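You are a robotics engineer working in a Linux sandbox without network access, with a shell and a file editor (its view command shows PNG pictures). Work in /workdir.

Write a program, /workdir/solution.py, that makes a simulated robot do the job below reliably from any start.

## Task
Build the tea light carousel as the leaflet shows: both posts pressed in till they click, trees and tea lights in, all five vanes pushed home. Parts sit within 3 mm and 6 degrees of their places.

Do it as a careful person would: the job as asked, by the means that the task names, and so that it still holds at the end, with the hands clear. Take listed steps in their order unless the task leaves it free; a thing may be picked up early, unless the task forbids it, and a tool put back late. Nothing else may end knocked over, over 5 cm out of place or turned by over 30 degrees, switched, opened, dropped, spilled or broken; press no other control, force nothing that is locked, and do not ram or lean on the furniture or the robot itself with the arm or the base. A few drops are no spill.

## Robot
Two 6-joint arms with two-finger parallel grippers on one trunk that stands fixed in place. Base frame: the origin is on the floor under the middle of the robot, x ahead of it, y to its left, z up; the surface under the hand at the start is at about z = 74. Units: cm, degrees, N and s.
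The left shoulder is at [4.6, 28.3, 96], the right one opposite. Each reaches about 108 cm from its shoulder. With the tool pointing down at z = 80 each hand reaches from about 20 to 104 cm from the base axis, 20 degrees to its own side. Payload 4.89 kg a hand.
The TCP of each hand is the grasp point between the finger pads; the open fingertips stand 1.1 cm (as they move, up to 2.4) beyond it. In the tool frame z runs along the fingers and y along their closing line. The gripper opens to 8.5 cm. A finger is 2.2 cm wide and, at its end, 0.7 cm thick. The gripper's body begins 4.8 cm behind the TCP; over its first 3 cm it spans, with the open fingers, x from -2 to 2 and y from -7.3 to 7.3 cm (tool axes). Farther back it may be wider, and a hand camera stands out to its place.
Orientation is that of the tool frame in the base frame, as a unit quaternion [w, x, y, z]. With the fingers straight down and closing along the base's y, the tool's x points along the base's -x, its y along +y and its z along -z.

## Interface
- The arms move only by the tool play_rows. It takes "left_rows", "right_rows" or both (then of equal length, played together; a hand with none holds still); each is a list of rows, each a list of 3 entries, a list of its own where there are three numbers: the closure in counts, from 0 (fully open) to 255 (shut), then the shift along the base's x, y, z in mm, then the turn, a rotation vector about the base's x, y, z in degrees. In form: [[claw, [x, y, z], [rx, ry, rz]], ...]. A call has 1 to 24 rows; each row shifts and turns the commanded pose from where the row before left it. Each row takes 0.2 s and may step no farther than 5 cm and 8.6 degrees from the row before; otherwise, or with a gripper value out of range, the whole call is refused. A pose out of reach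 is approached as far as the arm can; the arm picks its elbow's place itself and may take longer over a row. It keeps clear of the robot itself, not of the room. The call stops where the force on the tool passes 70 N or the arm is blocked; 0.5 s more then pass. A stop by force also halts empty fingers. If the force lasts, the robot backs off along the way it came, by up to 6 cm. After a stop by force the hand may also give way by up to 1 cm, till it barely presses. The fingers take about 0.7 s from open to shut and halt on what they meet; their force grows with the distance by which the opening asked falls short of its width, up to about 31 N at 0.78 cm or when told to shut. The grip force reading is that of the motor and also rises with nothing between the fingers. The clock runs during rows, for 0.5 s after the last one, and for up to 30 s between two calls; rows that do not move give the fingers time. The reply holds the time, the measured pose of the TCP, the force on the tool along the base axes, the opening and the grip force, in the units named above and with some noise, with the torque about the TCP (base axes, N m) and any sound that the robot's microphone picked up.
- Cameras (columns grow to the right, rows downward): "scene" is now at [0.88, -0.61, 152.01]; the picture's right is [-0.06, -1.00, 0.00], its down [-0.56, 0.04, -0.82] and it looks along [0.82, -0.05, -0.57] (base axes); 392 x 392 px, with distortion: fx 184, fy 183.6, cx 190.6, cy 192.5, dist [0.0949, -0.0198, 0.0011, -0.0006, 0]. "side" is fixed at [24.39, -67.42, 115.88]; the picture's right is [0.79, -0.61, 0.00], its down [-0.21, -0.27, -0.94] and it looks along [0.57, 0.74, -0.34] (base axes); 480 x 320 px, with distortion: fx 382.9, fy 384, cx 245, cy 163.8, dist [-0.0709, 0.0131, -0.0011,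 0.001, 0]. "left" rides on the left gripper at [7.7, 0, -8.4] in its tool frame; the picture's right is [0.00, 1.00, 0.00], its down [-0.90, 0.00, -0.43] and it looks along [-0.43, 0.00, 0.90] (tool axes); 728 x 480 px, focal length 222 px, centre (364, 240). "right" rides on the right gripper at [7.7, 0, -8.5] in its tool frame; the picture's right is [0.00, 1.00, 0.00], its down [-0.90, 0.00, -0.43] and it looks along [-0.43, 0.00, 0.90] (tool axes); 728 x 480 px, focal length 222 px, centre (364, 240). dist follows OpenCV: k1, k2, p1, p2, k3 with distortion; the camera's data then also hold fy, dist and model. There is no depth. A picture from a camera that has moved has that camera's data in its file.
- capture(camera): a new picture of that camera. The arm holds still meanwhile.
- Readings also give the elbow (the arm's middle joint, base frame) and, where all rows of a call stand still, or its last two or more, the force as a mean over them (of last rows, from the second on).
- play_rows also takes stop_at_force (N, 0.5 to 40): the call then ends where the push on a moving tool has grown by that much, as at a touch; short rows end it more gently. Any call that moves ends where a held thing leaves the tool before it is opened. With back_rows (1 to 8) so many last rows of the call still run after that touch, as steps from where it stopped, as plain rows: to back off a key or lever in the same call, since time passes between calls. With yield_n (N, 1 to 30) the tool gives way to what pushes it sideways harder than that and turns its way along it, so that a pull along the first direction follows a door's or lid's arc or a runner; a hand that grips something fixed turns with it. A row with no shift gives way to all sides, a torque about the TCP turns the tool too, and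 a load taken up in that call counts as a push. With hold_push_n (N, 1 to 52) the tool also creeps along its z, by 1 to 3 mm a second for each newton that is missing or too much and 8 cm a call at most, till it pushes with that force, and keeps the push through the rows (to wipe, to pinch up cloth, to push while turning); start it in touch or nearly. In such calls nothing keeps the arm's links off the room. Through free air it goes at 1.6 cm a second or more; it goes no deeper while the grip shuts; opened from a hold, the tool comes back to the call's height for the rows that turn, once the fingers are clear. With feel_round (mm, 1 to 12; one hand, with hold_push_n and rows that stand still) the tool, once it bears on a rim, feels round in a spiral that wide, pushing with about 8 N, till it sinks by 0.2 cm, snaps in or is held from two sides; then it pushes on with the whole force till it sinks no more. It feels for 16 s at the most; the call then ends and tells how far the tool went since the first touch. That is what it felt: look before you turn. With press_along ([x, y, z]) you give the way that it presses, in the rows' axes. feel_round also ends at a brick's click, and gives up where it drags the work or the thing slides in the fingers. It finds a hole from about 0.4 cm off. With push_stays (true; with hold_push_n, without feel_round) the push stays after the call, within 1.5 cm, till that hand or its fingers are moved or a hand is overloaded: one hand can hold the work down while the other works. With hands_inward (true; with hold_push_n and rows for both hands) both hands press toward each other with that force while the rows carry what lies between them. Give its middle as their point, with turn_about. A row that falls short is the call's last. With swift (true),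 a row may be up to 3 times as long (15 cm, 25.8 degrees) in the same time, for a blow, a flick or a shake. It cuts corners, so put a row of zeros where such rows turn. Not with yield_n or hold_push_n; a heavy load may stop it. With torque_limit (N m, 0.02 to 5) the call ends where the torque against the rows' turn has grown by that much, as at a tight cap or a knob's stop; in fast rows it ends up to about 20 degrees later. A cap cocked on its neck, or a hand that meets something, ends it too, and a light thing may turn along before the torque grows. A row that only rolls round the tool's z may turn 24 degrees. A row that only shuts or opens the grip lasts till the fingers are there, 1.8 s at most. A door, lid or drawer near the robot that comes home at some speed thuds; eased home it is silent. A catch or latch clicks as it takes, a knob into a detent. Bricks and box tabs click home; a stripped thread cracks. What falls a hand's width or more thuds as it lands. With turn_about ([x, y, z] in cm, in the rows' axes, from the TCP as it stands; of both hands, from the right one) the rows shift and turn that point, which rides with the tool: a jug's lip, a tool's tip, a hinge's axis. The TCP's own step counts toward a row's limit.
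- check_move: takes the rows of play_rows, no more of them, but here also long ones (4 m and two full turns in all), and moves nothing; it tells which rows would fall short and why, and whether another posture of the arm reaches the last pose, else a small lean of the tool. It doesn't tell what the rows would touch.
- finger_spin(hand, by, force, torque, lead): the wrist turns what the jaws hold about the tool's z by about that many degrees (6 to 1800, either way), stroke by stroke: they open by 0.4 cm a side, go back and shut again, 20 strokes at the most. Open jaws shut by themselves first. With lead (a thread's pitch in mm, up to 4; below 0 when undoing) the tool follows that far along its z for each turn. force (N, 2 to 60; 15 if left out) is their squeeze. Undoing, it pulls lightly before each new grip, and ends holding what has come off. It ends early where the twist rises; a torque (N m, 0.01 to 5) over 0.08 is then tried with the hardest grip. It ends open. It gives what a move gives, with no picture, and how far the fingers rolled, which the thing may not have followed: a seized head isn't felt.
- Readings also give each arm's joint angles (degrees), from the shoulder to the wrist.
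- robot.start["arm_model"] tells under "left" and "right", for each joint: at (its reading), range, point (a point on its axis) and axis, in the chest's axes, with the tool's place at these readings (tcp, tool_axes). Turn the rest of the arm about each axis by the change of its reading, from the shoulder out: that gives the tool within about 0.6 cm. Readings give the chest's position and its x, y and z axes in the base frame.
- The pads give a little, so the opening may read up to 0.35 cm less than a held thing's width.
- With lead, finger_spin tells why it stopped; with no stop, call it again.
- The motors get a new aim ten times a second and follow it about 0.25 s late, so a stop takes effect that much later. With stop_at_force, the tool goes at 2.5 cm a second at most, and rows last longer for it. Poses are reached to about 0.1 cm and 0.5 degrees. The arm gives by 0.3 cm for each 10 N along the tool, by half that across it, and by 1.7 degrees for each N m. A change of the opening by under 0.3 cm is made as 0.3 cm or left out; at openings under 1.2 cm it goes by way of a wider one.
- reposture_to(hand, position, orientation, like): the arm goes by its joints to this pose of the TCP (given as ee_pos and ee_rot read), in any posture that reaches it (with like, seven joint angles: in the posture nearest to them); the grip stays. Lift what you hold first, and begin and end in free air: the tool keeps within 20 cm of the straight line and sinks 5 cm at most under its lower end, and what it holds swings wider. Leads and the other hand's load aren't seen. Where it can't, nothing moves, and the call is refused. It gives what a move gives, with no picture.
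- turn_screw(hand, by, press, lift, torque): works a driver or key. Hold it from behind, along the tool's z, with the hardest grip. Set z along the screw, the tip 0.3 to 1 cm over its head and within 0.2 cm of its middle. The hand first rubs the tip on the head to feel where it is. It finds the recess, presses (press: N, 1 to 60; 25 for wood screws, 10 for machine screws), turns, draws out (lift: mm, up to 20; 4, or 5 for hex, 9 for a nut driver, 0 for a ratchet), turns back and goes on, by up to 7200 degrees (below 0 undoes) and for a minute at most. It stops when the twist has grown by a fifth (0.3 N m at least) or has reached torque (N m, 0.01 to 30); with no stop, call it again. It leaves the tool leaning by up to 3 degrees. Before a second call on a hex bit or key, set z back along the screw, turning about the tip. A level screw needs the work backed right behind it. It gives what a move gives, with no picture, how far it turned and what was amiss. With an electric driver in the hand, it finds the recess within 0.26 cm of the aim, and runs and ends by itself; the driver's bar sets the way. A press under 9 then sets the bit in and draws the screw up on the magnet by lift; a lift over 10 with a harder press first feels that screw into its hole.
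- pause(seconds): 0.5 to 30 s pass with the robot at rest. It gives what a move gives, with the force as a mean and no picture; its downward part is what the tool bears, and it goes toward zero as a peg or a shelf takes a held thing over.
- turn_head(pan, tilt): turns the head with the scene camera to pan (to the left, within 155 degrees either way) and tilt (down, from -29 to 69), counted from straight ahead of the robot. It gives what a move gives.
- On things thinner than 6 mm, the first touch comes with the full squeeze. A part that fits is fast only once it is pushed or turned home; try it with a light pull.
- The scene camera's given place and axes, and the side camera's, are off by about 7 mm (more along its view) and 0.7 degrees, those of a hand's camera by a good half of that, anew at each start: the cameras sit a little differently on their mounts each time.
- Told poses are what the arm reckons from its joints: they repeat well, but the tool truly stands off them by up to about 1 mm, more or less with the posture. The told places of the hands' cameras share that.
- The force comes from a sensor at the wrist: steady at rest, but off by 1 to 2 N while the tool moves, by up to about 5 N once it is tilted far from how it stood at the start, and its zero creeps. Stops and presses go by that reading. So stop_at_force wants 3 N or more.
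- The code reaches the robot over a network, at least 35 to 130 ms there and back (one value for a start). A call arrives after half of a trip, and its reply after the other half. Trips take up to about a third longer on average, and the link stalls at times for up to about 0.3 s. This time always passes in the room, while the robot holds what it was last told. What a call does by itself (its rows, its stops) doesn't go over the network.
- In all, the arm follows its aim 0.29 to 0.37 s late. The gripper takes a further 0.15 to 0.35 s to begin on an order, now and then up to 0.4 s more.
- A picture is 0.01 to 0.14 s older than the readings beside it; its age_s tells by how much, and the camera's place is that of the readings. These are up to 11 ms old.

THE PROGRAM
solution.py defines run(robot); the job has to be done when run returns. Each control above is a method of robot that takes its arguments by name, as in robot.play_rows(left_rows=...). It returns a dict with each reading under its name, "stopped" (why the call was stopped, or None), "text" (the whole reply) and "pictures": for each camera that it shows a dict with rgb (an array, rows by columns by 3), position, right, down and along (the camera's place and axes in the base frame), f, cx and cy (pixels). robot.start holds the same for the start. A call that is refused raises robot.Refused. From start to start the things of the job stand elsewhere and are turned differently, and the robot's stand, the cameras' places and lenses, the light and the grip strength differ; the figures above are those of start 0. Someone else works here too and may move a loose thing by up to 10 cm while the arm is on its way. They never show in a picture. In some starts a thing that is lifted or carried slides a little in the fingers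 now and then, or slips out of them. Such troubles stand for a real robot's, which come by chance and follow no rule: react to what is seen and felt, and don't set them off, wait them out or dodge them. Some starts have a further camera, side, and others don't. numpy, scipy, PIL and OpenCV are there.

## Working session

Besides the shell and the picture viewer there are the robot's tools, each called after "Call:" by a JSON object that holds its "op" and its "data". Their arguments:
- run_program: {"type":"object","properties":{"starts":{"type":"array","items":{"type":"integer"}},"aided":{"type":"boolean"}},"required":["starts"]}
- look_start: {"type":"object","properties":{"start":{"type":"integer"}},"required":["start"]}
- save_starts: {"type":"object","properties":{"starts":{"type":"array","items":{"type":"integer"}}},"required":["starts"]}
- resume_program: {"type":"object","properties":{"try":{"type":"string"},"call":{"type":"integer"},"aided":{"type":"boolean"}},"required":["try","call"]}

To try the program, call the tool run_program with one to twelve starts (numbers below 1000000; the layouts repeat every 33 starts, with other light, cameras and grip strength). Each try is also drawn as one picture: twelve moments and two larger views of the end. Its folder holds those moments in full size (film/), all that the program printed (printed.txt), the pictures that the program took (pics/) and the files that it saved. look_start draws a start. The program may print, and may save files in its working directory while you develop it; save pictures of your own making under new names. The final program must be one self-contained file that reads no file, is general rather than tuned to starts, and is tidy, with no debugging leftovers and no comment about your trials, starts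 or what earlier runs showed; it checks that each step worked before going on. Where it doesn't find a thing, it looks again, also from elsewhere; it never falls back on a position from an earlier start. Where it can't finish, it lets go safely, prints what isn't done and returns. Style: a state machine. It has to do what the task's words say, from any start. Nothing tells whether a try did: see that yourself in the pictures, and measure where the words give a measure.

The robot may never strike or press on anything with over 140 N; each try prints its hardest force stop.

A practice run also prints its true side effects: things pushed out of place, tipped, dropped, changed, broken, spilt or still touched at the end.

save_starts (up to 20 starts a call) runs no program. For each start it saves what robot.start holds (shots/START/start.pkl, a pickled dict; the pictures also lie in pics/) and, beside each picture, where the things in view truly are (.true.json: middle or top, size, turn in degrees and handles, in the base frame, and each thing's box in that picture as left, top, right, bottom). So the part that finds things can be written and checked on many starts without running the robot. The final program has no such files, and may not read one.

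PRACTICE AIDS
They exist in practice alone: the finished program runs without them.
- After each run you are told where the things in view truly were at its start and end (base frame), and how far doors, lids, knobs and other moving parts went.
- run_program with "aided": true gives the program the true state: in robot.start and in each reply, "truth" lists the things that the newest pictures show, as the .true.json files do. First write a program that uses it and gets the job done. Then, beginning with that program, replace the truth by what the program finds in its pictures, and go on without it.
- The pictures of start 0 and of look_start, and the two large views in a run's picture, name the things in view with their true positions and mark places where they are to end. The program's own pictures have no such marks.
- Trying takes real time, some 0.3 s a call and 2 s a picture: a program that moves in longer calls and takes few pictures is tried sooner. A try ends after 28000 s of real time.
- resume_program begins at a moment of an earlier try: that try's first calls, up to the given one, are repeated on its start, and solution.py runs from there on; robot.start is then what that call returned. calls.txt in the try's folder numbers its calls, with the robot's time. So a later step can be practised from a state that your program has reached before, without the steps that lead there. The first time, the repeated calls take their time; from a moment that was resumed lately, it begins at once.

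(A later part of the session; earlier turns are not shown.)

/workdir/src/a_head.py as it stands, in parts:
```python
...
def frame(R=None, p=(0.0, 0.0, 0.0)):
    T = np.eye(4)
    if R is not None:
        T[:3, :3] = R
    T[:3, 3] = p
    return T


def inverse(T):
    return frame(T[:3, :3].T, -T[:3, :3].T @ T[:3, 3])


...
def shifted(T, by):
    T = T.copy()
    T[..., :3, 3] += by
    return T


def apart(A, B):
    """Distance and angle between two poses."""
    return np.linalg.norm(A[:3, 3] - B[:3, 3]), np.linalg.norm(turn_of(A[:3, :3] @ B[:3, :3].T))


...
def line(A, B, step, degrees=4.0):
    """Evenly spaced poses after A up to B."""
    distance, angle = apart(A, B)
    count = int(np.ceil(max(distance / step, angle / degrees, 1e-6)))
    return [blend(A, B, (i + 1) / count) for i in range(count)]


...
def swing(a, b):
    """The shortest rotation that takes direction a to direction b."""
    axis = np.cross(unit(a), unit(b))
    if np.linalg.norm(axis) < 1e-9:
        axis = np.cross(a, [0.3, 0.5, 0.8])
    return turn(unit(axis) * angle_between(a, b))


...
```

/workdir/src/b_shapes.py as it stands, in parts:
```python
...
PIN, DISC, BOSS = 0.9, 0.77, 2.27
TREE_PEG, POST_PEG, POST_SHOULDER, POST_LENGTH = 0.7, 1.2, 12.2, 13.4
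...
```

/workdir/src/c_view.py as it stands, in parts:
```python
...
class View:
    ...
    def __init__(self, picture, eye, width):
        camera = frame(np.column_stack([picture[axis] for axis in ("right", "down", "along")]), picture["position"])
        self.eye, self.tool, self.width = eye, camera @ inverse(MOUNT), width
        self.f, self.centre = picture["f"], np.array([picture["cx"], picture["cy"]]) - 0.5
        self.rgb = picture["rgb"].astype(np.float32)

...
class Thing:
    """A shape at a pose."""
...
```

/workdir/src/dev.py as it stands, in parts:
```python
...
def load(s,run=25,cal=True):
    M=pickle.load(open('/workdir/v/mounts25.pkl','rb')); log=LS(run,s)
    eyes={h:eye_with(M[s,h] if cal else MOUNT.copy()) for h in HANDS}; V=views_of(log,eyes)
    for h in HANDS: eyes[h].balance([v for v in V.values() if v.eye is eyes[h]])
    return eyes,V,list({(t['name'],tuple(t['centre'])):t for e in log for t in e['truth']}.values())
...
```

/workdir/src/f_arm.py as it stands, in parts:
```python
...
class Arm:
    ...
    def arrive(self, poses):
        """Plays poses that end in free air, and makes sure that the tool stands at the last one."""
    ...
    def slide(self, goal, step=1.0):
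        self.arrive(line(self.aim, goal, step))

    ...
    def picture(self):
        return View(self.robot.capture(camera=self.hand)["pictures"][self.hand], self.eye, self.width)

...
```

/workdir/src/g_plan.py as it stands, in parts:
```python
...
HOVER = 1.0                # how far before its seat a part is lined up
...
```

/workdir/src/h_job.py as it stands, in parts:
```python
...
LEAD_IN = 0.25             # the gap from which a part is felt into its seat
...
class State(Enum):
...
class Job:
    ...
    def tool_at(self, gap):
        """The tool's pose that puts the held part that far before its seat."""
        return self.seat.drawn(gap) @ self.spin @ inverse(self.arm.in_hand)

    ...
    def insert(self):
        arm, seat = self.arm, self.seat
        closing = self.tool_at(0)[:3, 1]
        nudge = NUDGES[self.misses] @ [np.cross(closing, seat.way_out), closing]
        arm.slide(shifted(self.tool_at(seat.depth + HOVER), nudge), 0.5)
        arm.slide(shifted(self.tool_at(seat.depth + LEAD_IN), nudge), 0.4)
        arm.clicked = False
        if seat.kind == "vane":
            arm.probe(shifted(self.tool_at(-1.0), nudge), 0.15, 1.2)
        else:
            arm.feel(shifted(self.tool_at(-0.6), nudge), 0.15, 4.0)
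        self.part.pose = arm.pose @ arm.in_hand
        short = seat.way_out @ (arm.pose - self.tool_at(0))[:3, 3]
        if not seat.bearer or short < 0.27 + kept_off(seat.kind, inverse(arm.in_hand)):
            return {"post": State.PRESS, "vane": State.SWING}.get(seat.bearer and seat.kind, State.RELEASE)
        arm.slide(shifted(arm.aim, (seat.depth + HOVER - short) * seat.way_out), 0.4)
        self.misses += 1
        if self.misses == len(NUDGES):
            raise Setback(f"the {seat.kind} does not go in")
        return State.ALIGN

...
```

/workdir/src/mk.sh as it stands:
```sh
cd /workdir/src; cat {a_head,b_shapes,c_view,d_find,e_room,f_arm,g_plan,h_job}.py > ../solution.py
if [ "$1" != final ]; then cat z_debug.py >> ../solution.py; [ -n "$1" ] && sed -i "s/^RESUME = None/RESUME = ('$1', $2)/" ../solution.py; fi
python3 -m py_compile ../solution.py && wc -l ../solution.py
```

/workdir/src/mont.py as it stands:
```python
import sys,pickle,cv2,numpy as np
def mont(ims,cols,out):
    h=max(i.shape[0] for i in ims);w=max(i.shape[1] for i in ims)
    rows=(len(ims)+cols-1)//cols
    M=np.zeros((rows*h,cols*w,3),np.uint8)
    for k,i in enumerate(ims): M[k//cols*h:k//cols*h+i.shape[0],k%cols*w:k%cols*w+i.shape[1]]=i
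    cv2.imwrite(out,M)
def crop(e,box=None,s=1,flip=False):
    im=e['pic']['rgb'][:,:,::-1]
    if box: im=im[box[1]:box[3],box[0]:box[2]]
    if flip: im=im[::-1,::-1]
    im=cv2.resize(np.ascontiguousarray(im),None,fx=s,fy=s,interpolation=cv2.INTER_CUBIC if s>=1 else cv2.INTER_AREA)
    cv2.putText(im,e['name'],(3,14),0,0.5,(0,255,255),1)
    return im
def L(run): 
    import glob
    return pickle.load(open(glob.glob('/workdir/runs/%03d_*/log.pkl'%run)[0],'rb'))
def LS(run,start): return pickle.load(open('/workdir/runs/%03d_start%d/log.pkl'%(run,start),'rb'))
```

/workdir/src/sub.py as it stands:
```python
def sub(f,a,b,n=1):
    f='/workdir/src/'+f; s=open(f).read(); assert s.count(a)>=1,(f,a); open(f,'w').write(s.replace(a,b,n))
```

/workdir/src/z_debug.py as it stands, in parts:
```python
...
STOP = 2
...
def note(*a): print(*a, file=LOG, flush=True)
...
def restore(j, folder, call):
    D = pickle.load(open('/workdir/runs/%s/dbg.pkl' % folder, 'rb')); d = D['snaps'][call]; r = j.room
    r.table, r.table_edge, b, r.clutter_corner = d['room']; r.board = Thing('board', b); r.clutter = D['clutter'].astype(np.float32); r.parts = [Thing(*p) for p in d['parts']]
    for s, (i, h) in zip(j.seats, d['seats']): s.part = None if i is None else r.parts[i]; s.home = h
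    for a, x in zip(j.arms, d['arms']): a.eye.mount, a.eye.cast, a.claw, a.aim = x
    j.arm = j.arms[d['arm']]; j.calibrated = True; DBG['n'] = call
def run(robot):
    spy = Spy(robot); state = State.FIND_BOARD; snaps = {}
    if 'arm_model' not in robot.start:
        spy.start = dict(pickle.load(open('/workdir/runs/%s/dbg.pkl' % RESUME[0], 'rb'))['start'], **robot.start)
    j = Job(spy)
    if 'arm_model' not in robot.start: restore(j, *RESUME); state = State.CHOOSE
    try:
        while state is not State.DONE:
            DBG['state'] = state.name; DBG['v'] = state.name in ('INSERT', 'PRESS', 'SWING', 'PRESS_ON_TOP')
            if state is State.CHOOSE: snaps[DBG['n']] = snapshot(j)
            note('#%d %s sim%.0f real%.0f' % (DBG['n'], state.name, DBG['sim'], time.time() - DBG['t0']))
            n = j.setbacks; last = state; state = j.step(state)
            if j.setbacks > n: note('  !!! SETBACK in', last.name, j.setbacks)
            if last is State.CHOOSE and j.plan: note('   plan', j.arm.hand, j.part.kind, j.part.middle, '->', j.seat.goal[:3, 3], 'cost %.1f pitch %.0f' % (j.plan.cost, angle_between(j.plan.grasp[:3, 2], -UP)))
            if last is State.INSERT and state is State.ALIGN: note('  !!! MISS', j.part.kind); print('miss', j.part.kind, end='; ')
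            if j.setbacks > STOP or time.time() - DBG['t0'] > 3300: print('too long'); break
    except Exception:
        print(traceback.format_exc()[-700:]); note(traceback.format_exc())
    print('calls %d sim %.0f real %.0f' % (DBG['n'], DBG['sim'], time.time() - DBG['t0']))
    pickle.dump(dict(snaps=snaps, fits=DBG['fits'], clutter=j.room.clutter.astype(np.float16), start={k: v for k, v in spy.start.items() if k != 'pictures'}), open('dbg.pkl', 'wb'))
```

```bash
cd /workdir/runs/029_start33; grep -v "^    #" log.txt | sed -e 's/ true / T/' -e 's/  */ /g' | awk '/^#/{printf "%s ", $0; next}{print}' | sed -e 's/ sim[0-9]* real/ @/g' | cut -c1-175 | sed -n '1,140p'
```

```text
#0 FIND_BOARD @0 #7 SURVEY @9 #32 IDENTIFY @40  f0 settle base v[19, 32, 13, 26] s0.77 [83.95 -0.2 76.53] t0.5 y0 d[ 0.15 -0. 0.03] r0.5 T[83.9 0. 76.4] t0 y-90.0
 f1 settle tree v[24, 22, 26, 28] s0.74 [77.88 33.78 77.65] t1.0 y24 d[-0.08 -0.14 0.29] r23.9 T[78. 34. 77.5] t0 y178.0
 f2 settle tree v[26, 32, 19, 24] s0.61 [82.03 16.56 77.39] t2.4 y78 d[-0.23 -1.03 0.89] r81.9 T[82. 16.9 77.5] t0 y5.0
 f3 settle tree v[26, 32, 24, 19] s0.59 [81.98 16.64 77.52] t0.4 y-160 d[ 1.13 0.68 -0.39] r98.5 T[82. 16.9 77.5] t0 y5.0
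 f4 settle tree v[26, 32, 24, 19] s0.59 [82. 16.62 77.47] t0.6 y36 d[-1.48 -1.13 3.16] r97.7 T[82. 16.9 77.5] t0 y5.0
 f5 settle post v[24, 26, 22, 28] s0.83 [90.28 32.82 81.86] t0.3 y71 d[0.08 0.22 0.66] r6.2 T[90.4 33. 81.7] t0 y-90.0
 f6 settle post v[26, 24, 32, 19] s0.71 [90.3 18.84 81.88] t0.4 y1 d[-0.3 -0.16 1.08] r6.4 T[90.4 19. 81.7] t0 y-90.0
#32 CALIBRATE @54 #62 IDENTIFY @127  f7 best base v[32, 19, 26, 13] s0.84 [83.93 0. 76.27] t0.3 y0 d[-0.02 0.05 -0.07] r0.1 T[83.9 0. 76.4] t0 y-90.0
 f8 settle turntable v[24, 26, 28, 22] s0.77 [73.74 25.99 76.46] t13.0 y-80 d[0.14 0.19 0.01] r16.1 T[73.7 25.9 76.5] t13 y100.0
 f9 settle bridge v[17, 30, 15, 19] s0.79 [64.98 -6.73 75.36] t2.2 y73 d[-0.16 0.16 -0.03] r19.9 T[64.9 -6.7 75.4] t0 y-107.0
 f10 settle hub v[13, 19, 32, 15] s0.74 [ 79.69 -14.51 75.95] t6.2 y177 d[-0.07 0.09 0.26] r14.7 T[ 79.6 -14.5 75.9] t0 y-176.0
 f11 settle vane v[11, 9, 13, 15] s0.81 [ 78.75 -31.51 75.75] t2.6 y0 d[-0.35 -0.11 0.18] r2.6 T[ 78.7 -31.5 75.7] t0 y0.0
 f12 settle vane v[13, 11, 15, 9] s0.83 [ 78.68 -24.5 75.78] t1.8 y0 d[-0.42 -0.3 0.21] r1.9 T[ 78.7 -24.5 75.7] t0 y0.0
 f13 settle vane v[13, 19, 11, 32] s0.87 [ 89.78 -17.47 75.77] t2.7 y0 d[-0.52 -0.07 0.6 ] r2.7 T[ 89.7 -17.5 75.7] t0 y0.0
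 f14 settle vane v[11, 13, 9, 15] s0.84 [ 89.78 -31.41 75.75] t2.2 y0 d[-0.12 -0.01 0.18] r2.2 T[ 89.7 -31.5 75.7] t0 y0.0
 f15 settle vane v[13, 11, 19, 15] s0.84 [ 89.76 -24.44 75.79] t3.8 y0 d[-0.14 -0.24 0.22] r3.8 T[ 89.7 -24.5 75.7] t0 y0.0
 f16 settle tree v[24, 22, 26, 28] s0.72 [77.92 34.12 77.44] t3.9 y58 d[-0.29 -0.41 0.61] r36.7 T[78. 34. 77.5] t0 y178.0
 f17 settle tree v[26, 32, 24, 28] s0.65 [81.96 17.03 77.3 ] t2.3 y-2 d[-0.04 0.03 -0.07] r3.2 T[82. 16.9 77.5] t0 y5.0
 f18 settle light v[15, 13, 17, 11] s0.88 [ 68.54 -19.03 76.03] t2.3 y0 d[ 0.14 -0.03 0.06] r2.3 T[ 68.4 -19. 75.7] t0 y-90.0
 f19 settle light v[11, 9, 13, 15] s0.84 [ 75.35 -38.26 75.57] t19.7 y-58 d[-0.2 -0.14 -0.01] r13.3 T[ 75.2 -38.1 75.4] t19 y61.0
 f20 settle post v[24, 26, 22, 28] s0.81 [90.27 33.11 81.76] t0.3 y76 d[0.27 0.11 0.59] r7.5 T[90.4 33. 81.7] t0 y-90.0
 f21 settle post v[26, 24, 32, 19] s0.78 [90.33 19.16 81.7 ] t0.0 y0 d[-0.07 0.16 0.53] r6.0 T[90.4 19. 81.7] t0 y-90.0
 f22 settle spindle v[22, 24, 28, 26] s0.72 [71.74 36.76 74.99] t88.9 y86 d[ 1.34 -0.24 0.22] r15.8 T[90.4 26. 82.4] t0 y-90.0
 f23 settle spindle v[24, 26, 32, 28] s0.68 [90.22 26.14 83.47] t0.1 y-2 d[ 0.22 -0.06 0.7 ] r1.6 T[90.4 26. 82.4] t0 y-90.0
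#62 CHOOSE @152  plan left turntable [73.74 25.99 76.46] -> [83.93 0.01 77.77] cost 0.3 pitch 30
#63 AIM @172  f24 best base v[66, 68] s0.86 [83.86 0.03 76.35] t0.3 y0 d[-0.07 0.03 0.08] r0.1 T[83.9 0. 76.4] t0 y-90.0
#68 FIND @181  f25 settle turntable v[70, 72] s0.84 [73.69 25.95 76.48] t13.0 y-80 d[-0.04 -0.04 0.02] r0.7 T[73.7 25.9 76.5] t13 y100.0
#72 PICK @188  f26 fit turntable v[75] s0.82 [73.75 25.95 76.44] t13.1 y-80 d[ 0.05 0. -0.04] r0.1 T[73.7 25.9 76.5] t13 y100.0
 f27 fit turntable v[70, 72, 75] s0.83 [73.7 25.96 76.48] t13.0 y-80 d[ 0. 0.01 -0. ] r0.0 T[73.7 25.9 76.5] t13 y100.0
 f28 fit turntable v[79] s0.81 [73.81 26. 78.97] t13.1 y-80 d[ 0.16 -0.02 -0.02] r0.4 T[73.8 25.9 79. ] t13 y104.0
#79 CARRY @205 #80 ALIGN @210  f29 fit turntable v[82] s0.74 [83.79 0.09 80.42] t0.3 y-89 d[ 0.02 -0. -0.01] r0.4 T[83.8 0.1 80.5] t0 y94.0
 f30 best base v[82] s0.89 [83.88 0.03 76.35] t0.2 y0 d[ 0.02 -0. -0.01] r0.0 T[83.9 0. 76.4] t0 y-90.0
#82 INSERT @214 #85 RELEASE @223 #88 CHECK @228  f31 best base v[90, 92] s0.88 [83.82 0.08 76.34] t0.2 y0 d[-0.06 0.04 -0.01] r0.0 T[83.8 0. 76.4] t0 y-90.0
 f32 settle turntable v[90, 92] s0.78 [83.79 0.1 78.55] t0.4 y94 d[-0.02 0.01 0.02] r176.4 T[83.8 0.1 78.6] t0 y94.0
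#92 CHOOSE @236  plan left tree [77.92 34.12 77.44] -> [84. -2.8 77.94] cost 1.1 pitch 30
#92 AIM @250  f33 best base v[94, 96] s0.86 [83.81 0.07 76.31] t0.2 y0 d[-0.01 -0.01 -0.03] r0.1 T[83.8 0. 76.4] t0 y-90.0
 f34 best turntable v[94, 96] s0.79 [83.77 0.08 78.54] t0.2 y94 d[-0.01 -0. 0.03] r0.3 T[83.8 0.1 78.6] t0 y94.0
#96 FIND @264  f35 settle tree v[98, 100] s0.79 [77.99 34.01 77.51] t0.4 y73 d[ 0.06 -0.11 0.07] r16.1 T[78. 34. 77.5] t0 y178.0
#100 PICK @270  f36 fit tree v[102] s0.86 [77.98 34.06 77.47] t0.3 y73 d[-0.01 0.05 -0.04] r0.2 T[78. 34. 77.5] t0 y178.0
 f37 fit tree v[98, 100, 102] s0.81 [77.99 34.04 77.48] t0.1 y73 d[ 0. 0.03 -0.03] r0.3 T[78. 34. 77.5] t0 y178.0
 f38 fit tree v[106] s0.77 [78.03 34.14 79.97] t0.7 y73 d[ 0.07 -0. 0.03] r0.5 T[78. 34.1 80. ] t1 y179.0
#106 CARRY @285 #107 ALIGN @291  f39 fit tree v[109] s0.83 [83.97 -2.68 82.23] t0.4 y34 d[ 0.02 -0.03 -0.01] r0.2 T[84. -2.7 82.3] t0 y140.0
 f40 best turntable v[109] s0.78 [83.79 0.08 78.53] t0.5 y94 d[ 0.02 -0.01 -0.01] r0.6 T[83.8 0.1 78.6] t0 y94.0
#109 INSERT @294  !!! MISS tree
#113 ALIGN @303  f41 fit tree v[115] s0.81 [83.97 -2.69 82.14] t0.5 y34 d[ 0.01 -0.01 -0.01] r0.1 T[84. -2.7 82.2] t1 y140.0
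 f42 best turntable v[115] s0.78 [83.81 0.03 78.53] t0.3 y94 d[ 0.02 -0.05 -0.01] r0.5 T[83.8 0. 78.6] t0 y93.0
#115 INSERT @306 #118 RELEASE @313 #121 CHECK @318  f43 best base v[123, 125] s0.87 [83.82 0.02 76.32] t0.2 y0 d[ 0.01 -0.04 0.01] r0.0 T[83.8 0. 76.4] t0 y-90.0
 f44 best turntable+1 v[123, 125] s0.77 [83.81 0. 78.53] t0.7 y92 d[-0.02 0.01 -0.01] r1.3 T[83.8 0. 78.6] t0 y92.0
 f45 settle tree v[123, 125] s0.78 [83.92 -2.86 80.52] t0.7 y33 d[ 0. 0.02 -0.02] r0.2 T[83.9 -2.9 80.5] t0 y140.0
#125 CHOOSE @325  plan left tree [81.96 17.03 77.3 ] -> [83.69 2.89 77.89] cost 1.0 pitch 30
#125 AIM @329  f46 best base v[127, 129] s0.87 [83.83 0.07 76.37] t0.2 y1 d[0.01 0.05 0.06] r0.0 T[83.8 0. 76.4] t0 y-90.0
 f47 best turntable+1 v[127, 129] s0.80 [83.83 0.04 78.55] t0.3 y92 d[ 0.01 -0.01 -0.03] r0.4 T[83.8 0. 78.6] t0 y92.0
#129 FIND @339  f48 settle tree v[131, 133] s0.79 [81.97 16.91 77.48] t0.7 y-2 d[ 0.01 -0.11 0.18] r2.4 T[82. 16.9 77.5] t0 y5.0
#133 PICK @346  f49 fit tree v[135] s0.86 [82.01 16.94 77.49] t0.3 y-2 d[0.05 0.03 0.01] r0.4 T[82. 16.9 77.5] t0 y5.0
 f50 fit tree v[131, 133, 135] s0.79 [81.98 16.92 77.47] t0.5 y-2 d[ 0.02 0.01 -0.01] r0.3 T[82. 16.9 77.5] t0 y5.0
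 f51 fit tree v[139] s0.79 [81.99 16.94 79.97] t0.9 y-2 d[ 0.04 -0.08 0.04] r0.7 T[82. 16.9 80. ] t0 y5.0
#139 CARRY @360 #140 ALIGN @363  f52 fit tree v[142] s0.82 [83.68 3.1 82.17] t0.4 y-16 d[ 0. -0.02 -0. ] r0.1 T[83.7 3.1 82.2] t1 y-8.0
 f53 best turntable+1 v[142] s0.78 [83.89 0.04 78.56] t0.2 y93 d[ 0.06 -0. 0. ] r1.1 T[83.8 0. 78.6] t0 y92.0
#142 INSERT @366 #145 RELEASE @374 #148 CHECK @384  f54 best base v[150, 152] s0.88 [83.86 0.06 76.37] t0.1 y1 d[ 0.03 -0.01 -0. ] r0.0 T[83.8 0. 76.4] t0 y-90.0
 f55 best turntable+2 v[150, 152] s0.78 [83.86 0.11 78.56] t0.3 y93 d[-0.06 0.08 0.01] r0.7 T[83.8 0.1 78.6] t0 y93.0
 f56 settle tree v[150, 152] s0.79 [83.69 3.01 80.54] t0.3 y-14 d[-0. 0. 0.] r0.5 T[83.7 3. 80.5] t0 y-6.0
#152 CHOOSE @390  plan right light [ 75.35 -38.26 75.57] -> [76.96 -0. 76.86] cost 1.2 pitch 30
#153 AIM @398  f57 best base v[156, 158] s0.89 [83.86 0.07 76.34] t0.2 y1 d[ 0.01 0. -0.03] r0.1 
#158 FIND @407  f58 settle light v[160, 162] s0.87 [ 75.25 -38.32 75.61] t19.5 y-59 d[-0.1 -0.06 0.04] r5.3 T[ 75.2 -38.1 75.3] t19 y61.0
#162 PICK @415  f59 fit light v[164] s0.87 [ 75.25 -38.3 75.61] t19.5 y-59 d[ 0. 0.02 -0.01] r0.1 T[ 75.2 -38.1 75.3] t19 y61.0
 f60 fit light v[160, 162, 164] s0.87 [ 75.24 -38.31 75.61] t19.5 y-59 d[-0. 0.01 -0.01] r0.5 T[ 75.2 -38.1 75.3] t19 y61.0
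 f61 fit light v[168] s0.86 [ 75.23 -38.37 78.1 ] t19.8 y-59 d[ 0.01 -0.04 0.04] r0.1 T[ 75.1 -38.2 77.8] t19 y61.0
#168 CARRY @430 #170 ALIGN @436  f62 fit light v[172] s0.85 [77.01 0.04 79.31] t0.4 y-12 d[ 0.03 0.01 -0.01] r0.3 T[76.9 0. 79. ] t2 y111.0
 f63 best base v[172] s0.89 [83.89 0.1 76.33] t0.1 y0 d[ 0.03 0.03 -0.01] r0.2 
#172 INSERT @439 #175 RELEASE @446 #178 CHECK @452  f64 best base v[180, 182] s0.86 [83.89 0.09 76.35] t0.1 y1 d[ 0. -0.01 0.02] r0.3 
 f65 settle light v[180, 182] s0.83 [76.89 0.06 78.07] t1.9 y-16 d[-0.1 0.04 0.13] r4.7 T[76.9 0.1 77.7] t0 y110.0
#182 CHOOSE @458  plan right light [ 68.54 -19.03 76.03] -> [90.79 0.16 76.86] cost 1.1 pitch 30
#182 AIM @458  f66 best base v[184, 186] s0.85 [83.91 -0.07 76.34] t0.1 y0 d[ 0.02 -0.16 -0.01] r0.2 T[83.8 0. 76.4] t0 y-90.0
#186 FIND @465  f67 settle light v[188, 190] s0.90 [ 68.48 -19.04 76.03] t1.6 y0 d[-0.06 -0.02 -0.01] r1.9 T[ 68.4 -19. 75.7] t0 y-90.0
#190 PICK @472  f68 fit light v[192] s0.90 [ 68.41 -19. 76.06] t1.4 y0 d[-0.07 0.04 0.03] r1.0 T[ 68.4 -19. 75.7] t0 y-90.0
 f69 fit light v[188, 190, 192] s0.90 [ 68.49 -19.03 76.02] t1.5 y0 d[ 0. 0.01 -0.01] r0.8 T[ 68.4 -19. 75.7] t0 y-90.0
 f70 fit light v[196] s0.82 [ 68.57 -19.06 78.54] t1.5 y-0 d[0.01 0. 0.03] r0.2 T[ 68.5 -19. 78.2] t0 y-90.0
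#196 CARRY @485 #197 ALIGN @490  f71 fit light v[199] s0.83 [90.74 0.04 79.42] t2.3 y13 d[ 0. 0.01 -0. ] r2.4 T[90.6 0. 79.1] t2 y-78.0
 f72 best base v[199] s0.85 [83.92 -0.03 76.35] t0.2 y1 d[0. 0.04 0.01] r0.1 T[83.8 0. 76.4] t0 y-90.0
#199 INSERT @493 #202 RELEASE @499 #205 CHECK @504  f73 best base v[207, 209] s0.85 [83.92 -0.07 76.36] t0.2 y1 d[ 0. -0.04 0. ] r0.1 T[83.8 0. 76.4] t0 y-90.0
 f74 settle light v[207, 209] s0.81 [90.8 0.06 78.01] t1.1 y12 d[-0.01 0.05 0.04] r1.0 T[90.7 0.1 77.7] t0 y-78.0
#209 CHOOSE @509  plan left post [90.33 19.16 81.7 ] -> [83.85 7.13 75.64] cost 0.0 pitch 45
#211 AIM @525  f75 best base v[213, 215] s0.86 [83.88 0.08 76.35] t0.1 y1 d[-0.04 0.14 -0.01] r0.1 T[83.8 0. 76.4] t0 y-90.0
#215 FIND @533  f76 settle post v[217, 219] s0.83 [90.39 19.08 81.66] t0.4 y4 d[ 0.06 -0.08 -0.04] r3.5 T[90.4 19. 81.7] t0 y-90.0
#219 PICK @542  f77 fit post v[221] s0.82 [90.4 19.06 81.64] t0.3 y4 d[ 0.02 -0.02 -0.02] r0.1 T[90.4 19. 81.7] t0 y-90.0
 f78 fit post v[217, 219, 221] s0.82 [90.39 19.06 81.65] t0.3 y4 d[ 0. -0.02 -0.01] r0.1 T[90.4 19. 81.7] t0 y-90.0
 f79 fit post v[225] s0.86 [90.37 19.1 84.17] t0.4 y4 d[ 0.02 -0. 0.03] r0.4 T[90.4 19.1 84.2] t0 y-90.0
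#225 CARRY @557 #226 ALIGN @560  f80 fit post v[228] s0.87 [83.78 7.37 84.48] t0.4 y-11 d[-0. 0. 0.] r0.1 T[83.8 7.3 84.5] t0 y-105.0
 f81 best base v[228] s0.89 [83.89 0.04 76.35] t0.2 y0 d[ 0.01 -0.04 0. ] r0.1 T[83.8 0. 76.4] t0 y-90.0
#228 INSERT @563 #231 PRESS @572 #237 RELEASE @593 #240 CHECK @600  f82 best base+1 v[242, 244] s0.84 [83.87 0.06 76.39] t0.2 y0 d[-0.02 0.03 0.04] r0.1 T[83.8 0. 76.4] t0 y-9
 f83 settle post v[242, 244] s0.84 [83.81 7.28 82.38] t0.3 y-3 d[-0. -0. 0.01] r8.7 T[83.8 7.2 82.4] t0 y-106.0
#244 CHOOSE @607  plan left post [90.27 33.11 81.76] -> [83.93 -7.14 75.71] cost 0.0 pitch 45
#244 AIM @609  f84 best base+1 v[246, 248] s0.87 [83.76 0.08 76.33] t0.2 y0 d[-0.11 0.02 -0.06] r0.1 T[83.8 0. 76.4] t0 y-90.0
#248 FIND @619  f85 settle post v[250, 252] s0.83 [90.41 33.01 81.67] t0.2 y74 d[ 0.14 -0.11 -0.09] r2.1 T[90.4 33. 81.7] t0 y-90.0
#252 PICK @628  f86 fit post v[254] s0.80 [90.37 33.01 81.67] t0.3 y74 d[-0.04 0. -0. ] r0.2 T[90.4 33. 81.7] t0 y-90.0
 f87 fit post v[250, 252, 254] s0.82 [90.41 33.01 81.67] t0.2 y74 d[-0. -0. -0.01] r0.0 T[90.4 33. 81.7] t0 y-90.0
 f88 fit post v[258] s0.86 [90.37 32.99 84.07] t0.3 y74 d[0.03 0. 0.02] r0.2 T[90.4 33. 84.1] t0 y-90.0
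#258 CARRY @645 #259 ALIGN @655  f89 fit post v[261] s0.88 [83.75 -7.05 84.57] t0.2 y48 d[-0. -0. 0.] r0.1 T[83.8 -7.1 84.6] t0 y-116.0
 f90 best base+1 v[261] s0.85 [83.77 0.04 76.33] t0.2 y0 d[ 0.01 -0.04 0. ] r0.2 T[83.8 0. 76.4] t0 y-90.0
#261 INSERT @659 #264 PRESS @669 #269 RELEASE @689 #272 CHECK @696  f91 best base+2 v[274, 276] s0.82 [83.77 0.06 76.3 ] t0.2 y0 d[ 0. 0.02 -0.04] r0.0 T[83.8 0. 76.4] t0 y-90
 f92 settle post v[274, 276] s0.85 [83.8 -7.11 82.29] t0.3 y48 d[-0. 0.02 -0.03] r0.2 T[83.8 -7.2 82.4] t0 y-116.0
#276 CHOOSE @705  plan right bridge [64.98 -6.73 75.36] -> [83.76 0.09 87.8 ] cost 0.8 pitch 30
#277 AIM @710  f93 best base+2 v[279, 281] s0.83 [83.84 -0.04 76.45] t0.2 y0 d[ 0.07 -0.1 0.15] r0.1 T[83.8 0. 76.4] t0 y-90.0
#281 FIND @719  f94 settle bridge v[283, 285] s0.88 [64.92 -6.73 75.38] t0.6 y73 d[-0.06 0.01 0.03] r2.8 T[64.9 -6.7 75.4] t0 y-107.0
#285 PICK @727  f95 fit bridge v[287] s0.89 [64.94 -6.74 75.38] t0.5 y74 d[ 0.02 -0.01 -0. ] r0.2 T[64.9 -6.7 75.4] t0 y-107.0
 f96 fit bridge v[283, 285, 287] s0.88 [64.93 -6.73 75.38] t0.9 y74 d[ 0.01 -0. -0.01] r0.3 T[64.9 -6.7 75.4] t0 y-107.0
 f97 fit bridge v[291] s0.86 [64.97 -6.7 77.86] t0.7 y74 d[ 0. 0.04 -0.02] r0.2 T[64.9 -6.7 77.9] t0 y-107.0
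#291 CARRY @739 #292 ALIGN @744  f98 fit bridge v[294] s0.77 [83.86 -0.04 90.62] t0.2 y90 d[-0. 0.01 0. ] r0.1 T[83.8 0. 90.7] t1 y-90.0
 f99 best base+2 v[294] s0.78 [83.87 -0.02 76.44] t0.1 y1 d[ 0.03 0.02 -0.01] r0.2 T[83.8 0. 76.4] t0 y-90.0
#294 INSERT @748 #297 RELEASE @760 #300 CHECK @767  f100 best base+3 v[302, 304] s0.78 [83.84 -0.06 76.39] t0.2 y0 d[-0.03 -0.04 -0.06] r0.2 T[83.8 0. 76.4] t0 y-90.0
 f101 settle bridge v[302, 304] s0.79 [83.9 -0.05 88.37] t0.1 y91 d[ 0.02 -0.01 -0.02] r0.3 T[83.9 0. 88.4] t0 y-90.0
#304 CHOOSE @774  plan left spindle [90.22 26.14 83.47] -> [83.85 -0.06 78.7 ] cost 0.1 pitch 55
#306 AIM @780  f102 best base+3 v[308, 310] s0.79 [83.82 0.03 76.33] t0.1 y1 d[-0.02 0.09 -0.06] r0.1 T[83.8 0. 76.4] t0 y-90.0
#310 FIND @788  f103 settle spindle v[312, 314] s0.73 [90.43 26.04 82.35] t0.3 y-1 d[ 0.21 -0.11 -1.12] r0.2 T[90.4 26. 82.4] t0 y-90.0
#314 PICK @798  f104 fit spindle v[316] s0.75 [90.2 26.01 82.32] t1.3 y-1 d[-0.24 -0.02 -0.03] r1.2 T[90.4 26. 82.4] t0 y-90.0
 f105 fit spindle v[312, 314, 316] s0.73 [90.43 26.02 82.34] t0.3 y-1 d[-0.01 -0.02 -0.01] r0.0 T[90.4 26. 82.4] t0 y-90.0
 f106 fit spindle v[320] s0.80 [90.21 26.12 84.8 ] t0.9 y-1 d[-0.13 -0.03 0.02] r0.8 T[90.4 26.1 84.9] t0 y-90.0
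#320 CARRY @810 #321 ALIGN @815  f107 fit spindle v[323] s0.85 [83.95 0.1 97.28] t0.9 y-23 d[ 0.13 -0.05 0.03] r1.0 T[84. 0.1 97.3] t1 y-112.0
 f108 best base+3 v[323] s0.77 [83.82 -0.11 76.35] t0.2 y1 d[-0.01 -0.13 0.02] r0.2 T[83.8 0. 76.4] t0 y-90.0
#323 INSERT @819 #328 RELEASE @840 #331 CHECK @846  f109 best base+3 v[333, 335] s0.79 [83.78 0.05 76.38] t0.2 y0 d[-0.04 0.16 0.03] r0.3 T[83.8 0. 76.4] t0 y-90.0
 f110 settle spindle v[333, 335] s0.74 [83.8 0.04 86.01] t0.2 y-27 d[-0. -0.04 -0.19] r3.1 T[83.9 0. 86.2] t0 y-112.0
#335 CHOOSE @853  plan right hub [ 79.69 -14.51 75.95] -> [83.8 0.06 92.21] cost 0.6 pitch 30
#337 AIM @858  f111 best base+3 v[339, 341] s0.78 [83.91 -0.05 76.31] t0.2 y1 d[ 0.14 -0.1 -0.07] r0.2 T[83.8 0. 76.4] t0 y-90.0
 f112 best spindle v[339, 341] s0.70 [83.93 -0.03 86.06] t0.1 y-27 d[-0. 0.03 0.07] r0.1 T[83.9 0. 86.2] t0 y-112.0
#341 FIND @866  f113 settle hub v[343, 345] s0.89 [ 79.67 -14.53 75.86] t0.2 y-104 d[-0.02 -0.02 -0.1 ] r79.6 T[ 79.6 -14.5 75.9] t0 y-176.0
#345 PICK @874  f114 fit hub v[347] s0.86 [ 79.68 -14.49 75.85] t0.1 y-104 d[ 0.01 0.04 -0. ] r0.1 T[ 79.6 -14.5 75.9] t0 y-176.0
 f115 fit hub v[343, 345, 347] s0.87 [ 79.67 -14.52 75.86] t0.3 y-104 d[-0. 0.01 0. ] r0.1 T[ 79.6 -14.5 75.9] t0 y-176.0
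 f116 fit hub v[351] s0.82 [ 79.69 -14.53 78.33] t0.2 y-104 d[ 0.01 0.02 -0. ] r0.1 T[ 79.7 -14.5 78.4] t0 y-176.0
#351 CARRY @888 #352 ALIGN @892  f117 fit hub v[354] s0.85 [83.97 -0.05 95.6 ] t0.5 y-98 d[ 0.01 0.02 -0.02] r0.2 T[83.9 -0.1 95.7] t0 y-171.0
 f118 best spindle v[354] s0.64 [83.87 -0.09 86.17] t0.5 y-29 d[-0.06 -0.05 -0. ] r0.5 T[83.9 0. 86.2] t0 y-112.0
#354 INSERT @896  !!! MISS hub
#358 ALIGN @906  f119 fit hub v[360] s0.84 [83.84 -0.15 95.84] t0.5 y-98 d[ 0. 0. -0.] r0.1 T[83.8 -0.2 95.9] t1 y-171.0
 f120 best spindle v[360] s0.62 [83.86 -0.08 86.52] t0.6 y-33 d[0.02 0.02 0. ] r0.2 T[83.9 0. 86.2] t0 y-112.0
#360 INSERT @909 #363 RELEASE @919 #366 CHECK @926  f121 best base+3 v[368, 370] s0.66 [83.94 -0.03 76.21] t0.4 y0 d[ 0.02 0.01 -0.09] r0.5 T[83.8 0. 76.4] t0 y-90.0
 f122 best spindle v[368, 370] s0.45 [83.93 -0.17 87.68] t0.9 y-50 d[ 0.15 -0.09 -0.01] r1.4 T[83.8 0. 86.2] t0 y-112.0
 f123 settle hub v[368, 370] s0.25 [83.9 -0.92 96.43] t8.9 y-116 d[-0.09 -0.63 -0.14] r24.3 T[83.9 -0.1 93.4] t0 y-171.0
 !!! SETBACK in CHECK 1
#370 RECOVER @932 #370 SURVEY @932 #396 IDENTIFY @967  f124 best base+3 v[396, 382, 394, 380] s0.43 [84. 0. 75.98] t0.4 y0 d[ 0.06 0.03 -0.23] r0.2 T[83.8 0. 76.4] t0 y-90.0
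 f125 best base+3 v[396, 382, 394, 380] s0.25 [77.69 -0.14 76.25] t0.4 y2 d[0.09 0.06 0.07] r6.0 T[83.8 0. 76.4] t0 y-90.0
 f126 best base+3 v[396, 382, 394, 380] s0.24 [ 95.97 -53.83 76.03] t0.5 y-43 d[ 0.36 -1.62 -0.11] r1.4 T[83.8 0. 76.4] t0 y-90.0
```

```bash
cd /workdir/runs/029_start33; grep "^    #" log.txt | cut -c1-130 | sed -e 's/  */ /g' -e 's/the force on the tool changed by.*/TOUCH/' | head -60
```

```text
 #83 l 3 [83.01, 0.29, 83.52] [0.21, -0.67, 0.46] w 2.03 
 #84 l 4 [83.06, 0.28, 82.72] [0.18, -0.59, 0.26] w 2.03 
 #85 l 12 [83.05, 0.28, 81.6] [0.5, -0.5, 2.2] w 2.03 stopped in row 11 (left hand): the force on the tool changed 
 #110 l 3 [83.64, -2.17, 83.16] [0.94, -1.29, 0.66] w 2.17 
 #111 l 4 [83.66, -2.17, 82.35] [0.83, -1.44, 0.69] w 2.17 
 #112 l 11 [83.64, -2.29, 81.97] [1.1, -1.8, 1.6] w 2.17 stopped in row 7 (left hand): the force on the tool changed 
 #113 l 5 [83.64, -2.19, 83.08] [0.92, -1.36, 0.56] w 2.17 
 #116 l 3 [83.73, -2.41, 83.09] [0.8, -1.24, 0.26] w 2.17 
 #117 l 4 [83.64, -2.4, 82.42] [0.92, -1.23, 0.63] w 2.17 
 #118 l 11 [83.64, -2.44, 81.31] [1.1, -1.8, 1.5] w 2.17 stopped in row 11 (left hand): the force on the tool changed 
 #143 l 3 [83.51, 3.64, 83.08] [1.05, -1.2, 0.27] w 2.2 
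 #144 l 4 [83.5, 3.68, 82.29] [0.86, -1.5, 0.54] w 2.2 
 #145 l 11 [83.5, 3.72, 81.23] [0.9, -1.5, 1.2] w 2.2 stopped in row 11 (left hand): the force on the tool changed 
 #173 r 3 [76.44, 0.14, 81.19] [1.12, 1.69, 0.23] w 3.72 
 #174 r 4 [76.38, 0.06, 80.47] [1.01, 1.83, 0.24] w 3.72 
 #175 r 9 [76.4, 0.08, 80.01] [1.5, 1.6, 0.7] w 3.72 stopped in row 7 (right hand): the force on the tool changed 
 #200 r 3 [90.04, -0.15, 81.43] [0.91, 1.74, 0.59] w 3.76 
 #201 r 4 [90.05, -0.07, 80.56] [1.13, 1.61, 0.38] w 3.76 
 #202 r 9 [90.03, -0.09, 80.04] [0.9, 1.4, 0.7] w 3.76 stopped in row 8 (right hand): the force on the tool changed 
 #229 l 3 [82.85, 7.4, 89.26] [0.24, -0.66, -0.37] w 1.44 
 #230 l 4 [82.87, 7.5, 88.51] [0.22, -0.74, -0.23] w 1.44 
 #231 l 14 [82.86, 7.39, 87.24] [0.9, -0.8, 0.6] w 1.44 stopped in row 12 (left hand): the force on the tool changed 
 #232 l 3 [82.85, 7.38, 87.23] [0.15, -0.44, 3.4] w 1.44 
 #233 l 3 [82.83, 7.39, 87.22] [-0.05, -0.86, 6.13] w 1.44 
 #234 l 3 [82.83, 7.38, 87.22] [-0.21, -0.38, 8.21] w 1.44 
 #235 l 3 [82.86, 7.39, 87.21] [-1.09, -0.95, 11.45] w 1.44 
 #236 l 3 [82.84, 7.43, 87.2] [-0.84, -1.45, 14.78] w 1.44 
 #237 l 3 [82.84, 7.4, 87.11] [0.34, -1.05, 15.31] w 1.44 heard: snap
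 #262 l 3 [82.93, -6.52, 89.41] [0.8, -1.58, 0.19] w 1.44 
 #263 l 4 [82.92, -6.58, 88.6] [1.03, -1.74, 0.05] w 1.44 
 #264 l 14 [82.94, -6.55, 87.32] [0.9, -1.8, 1.0] w 1.44 stopped in row 12 (left hand): the force on the tool changed 
 #265 l 3 [82.93, -6.54, 87.32] [0.47, -1.27, 3.47] w 1.44 
 #266 l 3 [82.93, -6.54, 87.3] [0.26, -1.17, 6.2] w 1.44 
 #267 l 3 [82.94, -6.55, 87.3] [0.3, -1.21, 8.03] w 1.44 
 #268 l 3 [82.93, -6.55, 87.29] [-0.25, -0.99, 11.11] w 1.44 
 #269 l 3 [82.95, -6.55, 87.18] [0.73, -1.16, 13.25] w 1.44 heard: snap
 #295 r 3 [83.85, -0.68, 92.86] [-0.27, -0.16, 0.0] w 2.6 
 #296 r 4 [83.91, -0.68, 92.15] [-0.44, 0.01, -0.1] w 2.6 
 #297 r 14 [83.87, -0.68, 90.58] [-0.4, 0.3, 0.4] w 2.6 stopped in row 14 (right hand): the force on the tool change 
 #324 l 3 [82.85, 0.45, 103.28] [0.78, -1.05, -0.27] w 1.01 
 #325 l 4 [82.85, 0.44, 102.47] [1.02, -1.03, 0.1] w 1.01 
 #326 l 24 [82.84, 0.41, 98.92] [0.6, -1.2, 0.1] w 1.01 
 #327 l 24 [82.83, 0.39, 95.28] [0.9, -0.8, -0.1] w 1.01 
 #328 l 24 [82.8, 0.4, 92.09] [1.0, -1.4, 1.1] w 1.01 stopped in row 24 (left hand): the force on the tool changed 
 #355 r 3 [83.34, -0.51, 97.57] [0.36, 1.38, -0.61] w 5.17 
 #356 r 4 [83.35, -0.5, 96.82] [0.27, 1.52, -0.37] w 5.17 
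 #357 r 15 [83.38, -0.49, 96.26] [0.1, 1.5, 0.6] w 5.17 stopped in row 8 (right hand): the force on the tool changed 
 #358 r 6 [83.35, -0.45, 97.5] [0.35, 1.12, -0.91] w 5.17 
 #361 r 4 [83.45, -0.45, 98.44] [0.1, 1.27, -0.9] w 5.17 
 #362 r 5 [83.46, -0.44, 97.58] [0.2, 1.36, -0.2] w 5.17 
 #363 r 16 [83.49, -0.42, 95.35] [-0.1, 1.5, -0.1] w 5.17 
```

```bash
cd /workdir/runs; grep -l "^big" */printed.txt; grep -h -E "^(big|x|y|z) " */printed.txt | sed -e 's/  */ /g' | cut -c1-150
```

```text
007_start0/printed.txt
big [0.25 0.25 0.25 0. 0. 0. ] err [-0.1 -0.1 0.8] [0. 0. 0.] [16.7, 39.9, 0.0, 85.1, 160.2, 88.0, -2.5]
big [0.5 0.5 0.5 0. 0. 0. ] err [-0.2 0.1 0.2] [0. 0. 0.] [16.7, 40.0, 0.0, 85.0, 160.2, 88.1, -2.5]
big [0.75 0.75 0.75 0. 0. 0. ] err [-0. 0.2 0.3] [0. 0. 0.] [16.7, 40.0, 0.0, 84.9, 160.1, 88.1, -2.5]
big [1. 1. 1. 0. 0. 0.] err [-0.2 -0.4 -0.1] [0. 0. 0.] [16.7, 40.0, 0.0, 84.9, 160.1, 88.1, -2.5]
big [1.25 1.25 1.25 0. 0. 0. ] err [-0. -0.1 0.3] [0. 0. 0.] [16.7, 40.0, 0.0, 84.8, 160.0, 88.1, -2.5]
big [1.5 1.5 1.5 0. 0. 0. ] err [-0.3 -0.5 0.1] [0. 0. 0.] [16.7, 40.0, 0.0, 84.8, 160.0, 88.1, -2.5]
big [1.75 1.75 1.75 0. 0. 0. ] err [ 0.1 -0.1 0.4] [0. 0. 0.] [16.8, 40.0, 0.0, 84.6, 159.8, 88.1, -2.5]
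big [2. 2. 2. 0. 0. 0.] err [-0.1 -0.2 -0.1] [0. 0. 0.] [16.8, 40.1, 0.0, 84.6, 159.9, 88.1, -2.4]
x [2.25 2. 2. 0. 0. 0. ] err [-0.4 -0.6 0.1] [0. 0. 0.] [16.7, 40.0, 0.0, 84.7, 159.9, 88.1, -2.5]
x [2.5 2. 2. 0. 0. 0. ] err [ 0.3 -0.7 0.1] [0. 0. 0.] [16.7, 40.1, 0.0, 84.5, 159.8, 88.1, -2.5]
x [2.75 2. 2. 0. 0. 0. ] err [ 0.1 -0.7 0.1] [0. 0. 0.] [16.7, 40.1, 0.0, 84.5, 159.8, 88.1, -2.5]
x [3. 2. 2. 0. 0. 0.] err [-0.2 -0.7 0.1] [0. 0. 0.] [16.7, 40.1, 0.0, 84.5, 159.8, 88.1, -2.5]
x [3.25 2. 2. 0. 0. 0. ] err [-0.4 -0.7 0.1] [0. 0. 0.] [16.7, 40.1, 0.0, 84.5, 159.8, 88.1, -2.5]
x [3.5 2. 2. 0. 0. 0. ] err [-0.7 -0.7 0.1] [0. 0. 0.] [16.7, 40.1, 0.0, 84.5, 159.8, 88.1, -2.5]
y [3.5 2.25 2. 0. 0. 0. ] err [-0.7 -1. 0.1] [0. 0. 0.] [16.7, 40.1, 0.0, 84.5, 159.8, 88.1, -2.5]
y [3.5 2.5 2. 0. 0. 0. ] err [-0.6 -0.1 -0.1] [0. 0. 0.] [16.8, 40.2, 0.0, 84.4, 159.7, 88.1, -2.4]
y [3.5 2.75 2. 0. 0. 0. ] err [-0.6 -0.3 0. ] [0. 0. 0.] [16.8, 40.2, 0.0, 84.4, 159.7, 88.1, -2.4]
y [3.5 3. 2. 0. 0. 0. ] err [-0.6 -0.6 -0.1] [0. 0. 0.] [16.8, 40.2, 0.0, 84.4, 159.7, 88.1, -2.4]
y [3.5 3.25 2. 0. 0. 0. ] err [-0.6 -0.8 -0.1] [0. 0. 0.] [16.8, 40.2, 0.0, 84.4, 159.7, 88.1, -2.4]
y [3.5 3.5 2. 0. 0. 0. ] err [-0.6 -1.1 -0.1] [0. 0. 0.] [16.8, 40.2, 0.0, 84.4, 159.7, 88.1, -2.4]
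z [3.5 3.5 2.25 0. 0. 0. ] err [-0.6 -1.1 -0.3] [0. 0. 0.] [16.8, 40.2, 0.0, 84.4, 159.7, 88.1, -2.4]
z [3.5 3.5 2.5 0. 0. 0. ] err [-0.6 -1.1 -0.5] [0. 0. 0.] [16.8, 40.2, 0.0, 84.4, 159.7, 88.1, -2.4]
z [3.5 3.5 2.75 0. 0. 0. ] err [-0.6 -1.1 -0.8] [0. 0. 0.] [16.8, 40.2, 0.0, 84.4, 159.7, 88.1, -2.4]
z [3.5 3.5 3. 0. 0. 0. ] err [-0.6 -1.1 -1.1] [0. 0. 0.] [16.8, 40.2, 0.0, 84.4, 159.7, 88.1, -2.4]
z [3.5 3.5 3.25 0. 0. 0. ] err [-0.7 -0.1 -0.1] [0. 0. 0.] [16.9, 40.2, 0.0, 84.2, 159.6, 88.2, -2.4]
z [3.5 3.5 3.5 0. 0. 0. ] err [-0.7 -0.1 -0.4] [0. 0. 0.] [16.9, 40.2, 0.0, 84.2, 159.6, 88.2, -2.4]
```

```bash
cd /workdir/src; cat > t_x.py <<'E'
exec(open('/workdir/src/dev.py').read())
D=pickle.load(open('/workdir/runs/029_start33/dbg.pkl','rb')); F=D['fits']
for a,b in ((39,40),(41,42),(52,53)):
    f=F[a]; tool=f['views'][0][2]; P=f['pose']@f['members'][0][1]; T=F[b]['pose']
    g=min((T@frame(None,(x,0,DISC-TREE_PEG)) for x in (-2.9,2.9)),key=lambda g:apart(g,P)[0])
    print(tool[:3,3].round(2),P[:3,3].round(2),g[:3,3].round(2),P[:3,2].round(3),g[:3,2].round(3))
    G=frame(swing(P[:3,2],g[:3,2])@P[:3,:3],g[:3,3]); print('  tool goal',(G@inverse(P)@tool)[:3,3].round(2))
E
python3 t_x.py
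```

```text
[83.62 -2.09 83.12] [83.98 -2.7  79.63] [83.98 -2.82 77.93] [-0.004  0.007  1.   ] [0.006 0.006 1.   ]
  tool goal [83.65 -2.21 81.42]
[83.62 -2.09 83.03] [83.96 -2.71 79.54] [83.99 -2.86 77.92] [0.005 0.007 1.   ] [0.004 0.004 1.   ]
  tool goal [83.64 -2.25 81.41]
[83.49  3.86 82.98] [83.69  3.09 79.57] [83.71  2.94 77.94] [-0.004  0.007  1.   ] [ 0.004 -0.     1.   ]
  tool goal [83.54  3.69 81.35]
```

```bash
cd /workdir/src && python3 - <<'E'
from sub import sub
sub('a_head.py','''def inverse(T):
    return frame(T[:3, :3].T, -T[:3, :3].T @ T[:3, 3])
''','''def inverse(T):
    return np.linalg.inv(T)
''')
sub('c_view.py','''        camera = frame(np.column_stack([picture[axis] for axis in ("right", "down", "along")]), picture["position"])
''','''        axes = np.column_stack([picture[axis] for axis in ("right", "down", "along")])
        camera = frame(Rotation.from_matrix(axes).as_matrix(), picture["position"])
''')
sub('z_debug.py','r.parts = [Thing(*p) for p in d[\'parts\']]','r.parts = [Thing(k, frame(Rotation.from_matrix(T[:3, :3]).as_matrix(), T[:3, 3])) for k, T in d[\'parts\']]')
sub('h_job.py','''        arm.slide(shifted(self.tool_at(seat.depth + HOVER), nudge), 0.5)
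        arm.slide(shifted(self.tool_at(seat.depth + LEAD_IN), nudge), 0.4)
''','''        hover, lead_in = (shifted(self.tool_at(seat.depth + gap), nudge) for gap in (HOVER, LEAD_IN))
        arm.arrive(line(arm.aim, hover, 0.5) + line(hover, lead_in, 0.4))
''')
sub('z_debug.py',"if last is State.INSERT and state","if last is State.ALIGN and state is State.INSERT: note('   target', j.tool_at(j.seat.depth)[:3, 3], 'way', j.seat.way_out)\n            if last is State.INSERT and state")
E
cat > lg.sh <<'E'
# lg.sh RUN START FROM TO [pattern to drop]
awk -v a=$3 -v b=$4 '/^#/{n=substr($1,2)+0} n>=a&&n<=b' /workdir/runs/$(printf %03d $1)_start$2/log.txt | grep -v -E "${5:-^$}" | sed -e 's/ true / T/' -e 's/  */ /g' -e 's/\[ /[/g' -e 's/ sim[0-9]* real[0-9]*//' -e 's/stopped in row \([0-9]*\).*/STOP\1/' | awk '/^#/{printf "%s ", $0; next}{print}' | cut -c1-${6:-170}
E
bash mk.sh 029_start33 335
```

```text
2060 ../solution.py
```

Call:
{"op": "resume_program", "data": {"try": "029_start33", "call": 335, "aided": true}}

```text
start 33: the program ran to its end; ended at 875 s after 94 calls; force stops 0; side effects: none; picture: runs/030_start33/film.png
truly, at the start (base frame, cm): carousel turntable middle [73.7, 25.9, 76.5], turned 100.0 degrees; wooden tree middle [78.0, 34.0, 77.5], turned 178.0 degrees; beeswax tea light middle [68.4, -19.0, 75.7], turned -90.0 degrees; wooden tree middle [82.0, 16.9, 77.5], turned 5.0 degrees; beeswax tea light middle [75.2, -38.1, 75.4], turned 61.0 degrees; carousel bridge middle [64.9, -6.7, 75.4], turned -107.0 degrees; carousel spindle middle [90.4, 26.0, 82.4], turned -90.0 degrees; carousel hub middle [79.6, -14.5, 75.9], turned -176.0 degrees; carousel vane middle [89.7, -17.5, 75.7], turned 0.0 degrees; carousel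 vane middle [89.7, -24.5, 75.7], turned 0.0 degrees; carousel vane middle [89.7, -31.5, 75.7], turned 0.0 degrees; carousel vane middle [78.7, -24.5, 75.7], turned 0.0 degrees; carousel vane middle [78.7, -31.5, 75.7], turned 0.0 degrees; carousel post middle [90.4, 33.0, 81.7], turned -90.0 degrees; carousel post middle [90.4, 19.0, 81.7], turned -90.0 degrees; carousel project board middle [80.4, 0.0, 75.1], turned -90.0 degrees
truly, at the end (base frame, cm): carousel turntable middle [83.8, 0.0, 78.6], turned 93.0 degrees; wooden tree middle [83.9, -2.9, 80.5], turned 140.0 degrees; beeswax tea light middle [90.7, 0.1, 77.7], turned -78.0 degrees; wooden tree middle [83.7, 2.9, 80.5], turned -6.0 degrees; beeswax tea light middle [76.9, 0.1, 77.7], turned 110.0 degrees; carousel bridge middle [83.9, 0.0, 88.4], turned -90.0 degrees; carousel spindle middle [83.9, 0.0, 86.2], turned -112.0 degrees; carousel hub middle [79.6, -14.5, 75.9], turned -176.0 degrees; carousel vane middle [89.7, -17.5, 75.7], turned 0.0 degrees; carousel vane middle [89.7, -24.5, 75.7], turned 0.0 degrees; carousel vane middle [89.7, -31.5, 75.7], turned 0.0 degrees; carousel vane middle [78.7, -24.5, 75.7], turned 0.0 degrees; carousel vane middle [78.7, -31.5, 75.7], turned 0.0 degrees; carousel post middle [83.8, -7.2, 82.4], turned -116.0 degrees; carousel post middle [83.8, 7.2, 82.4], turned -106.0 degrees; carousel base middle [83.8, 0.0, 76.4], turned -90.0 degrees
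IDENTIFY: the base was not found
IDENTIFY: the base was not found
IDENTIFY: the base was not found
too long
calls 94 sim 875 real 809
```

```bash
cd /workdir/src; bash lg.sh 30 33 0 380 | head -20
```

```text
#0 FIND_BOARD #7 SURVEY #32 IDENTIFY  !!! SETBACK in IDENTIFY 1
#32 RECOVER #32 FIND_BOARD #38 SURVEY #63 IDENTIFY  !!! SETBACK in IDENTIFY 2
#63 RECOVER #63 FIND_BOARD #69 SURVEY #94 IDENTIFY  !!! SETBACK in IDENTIFY 3
```

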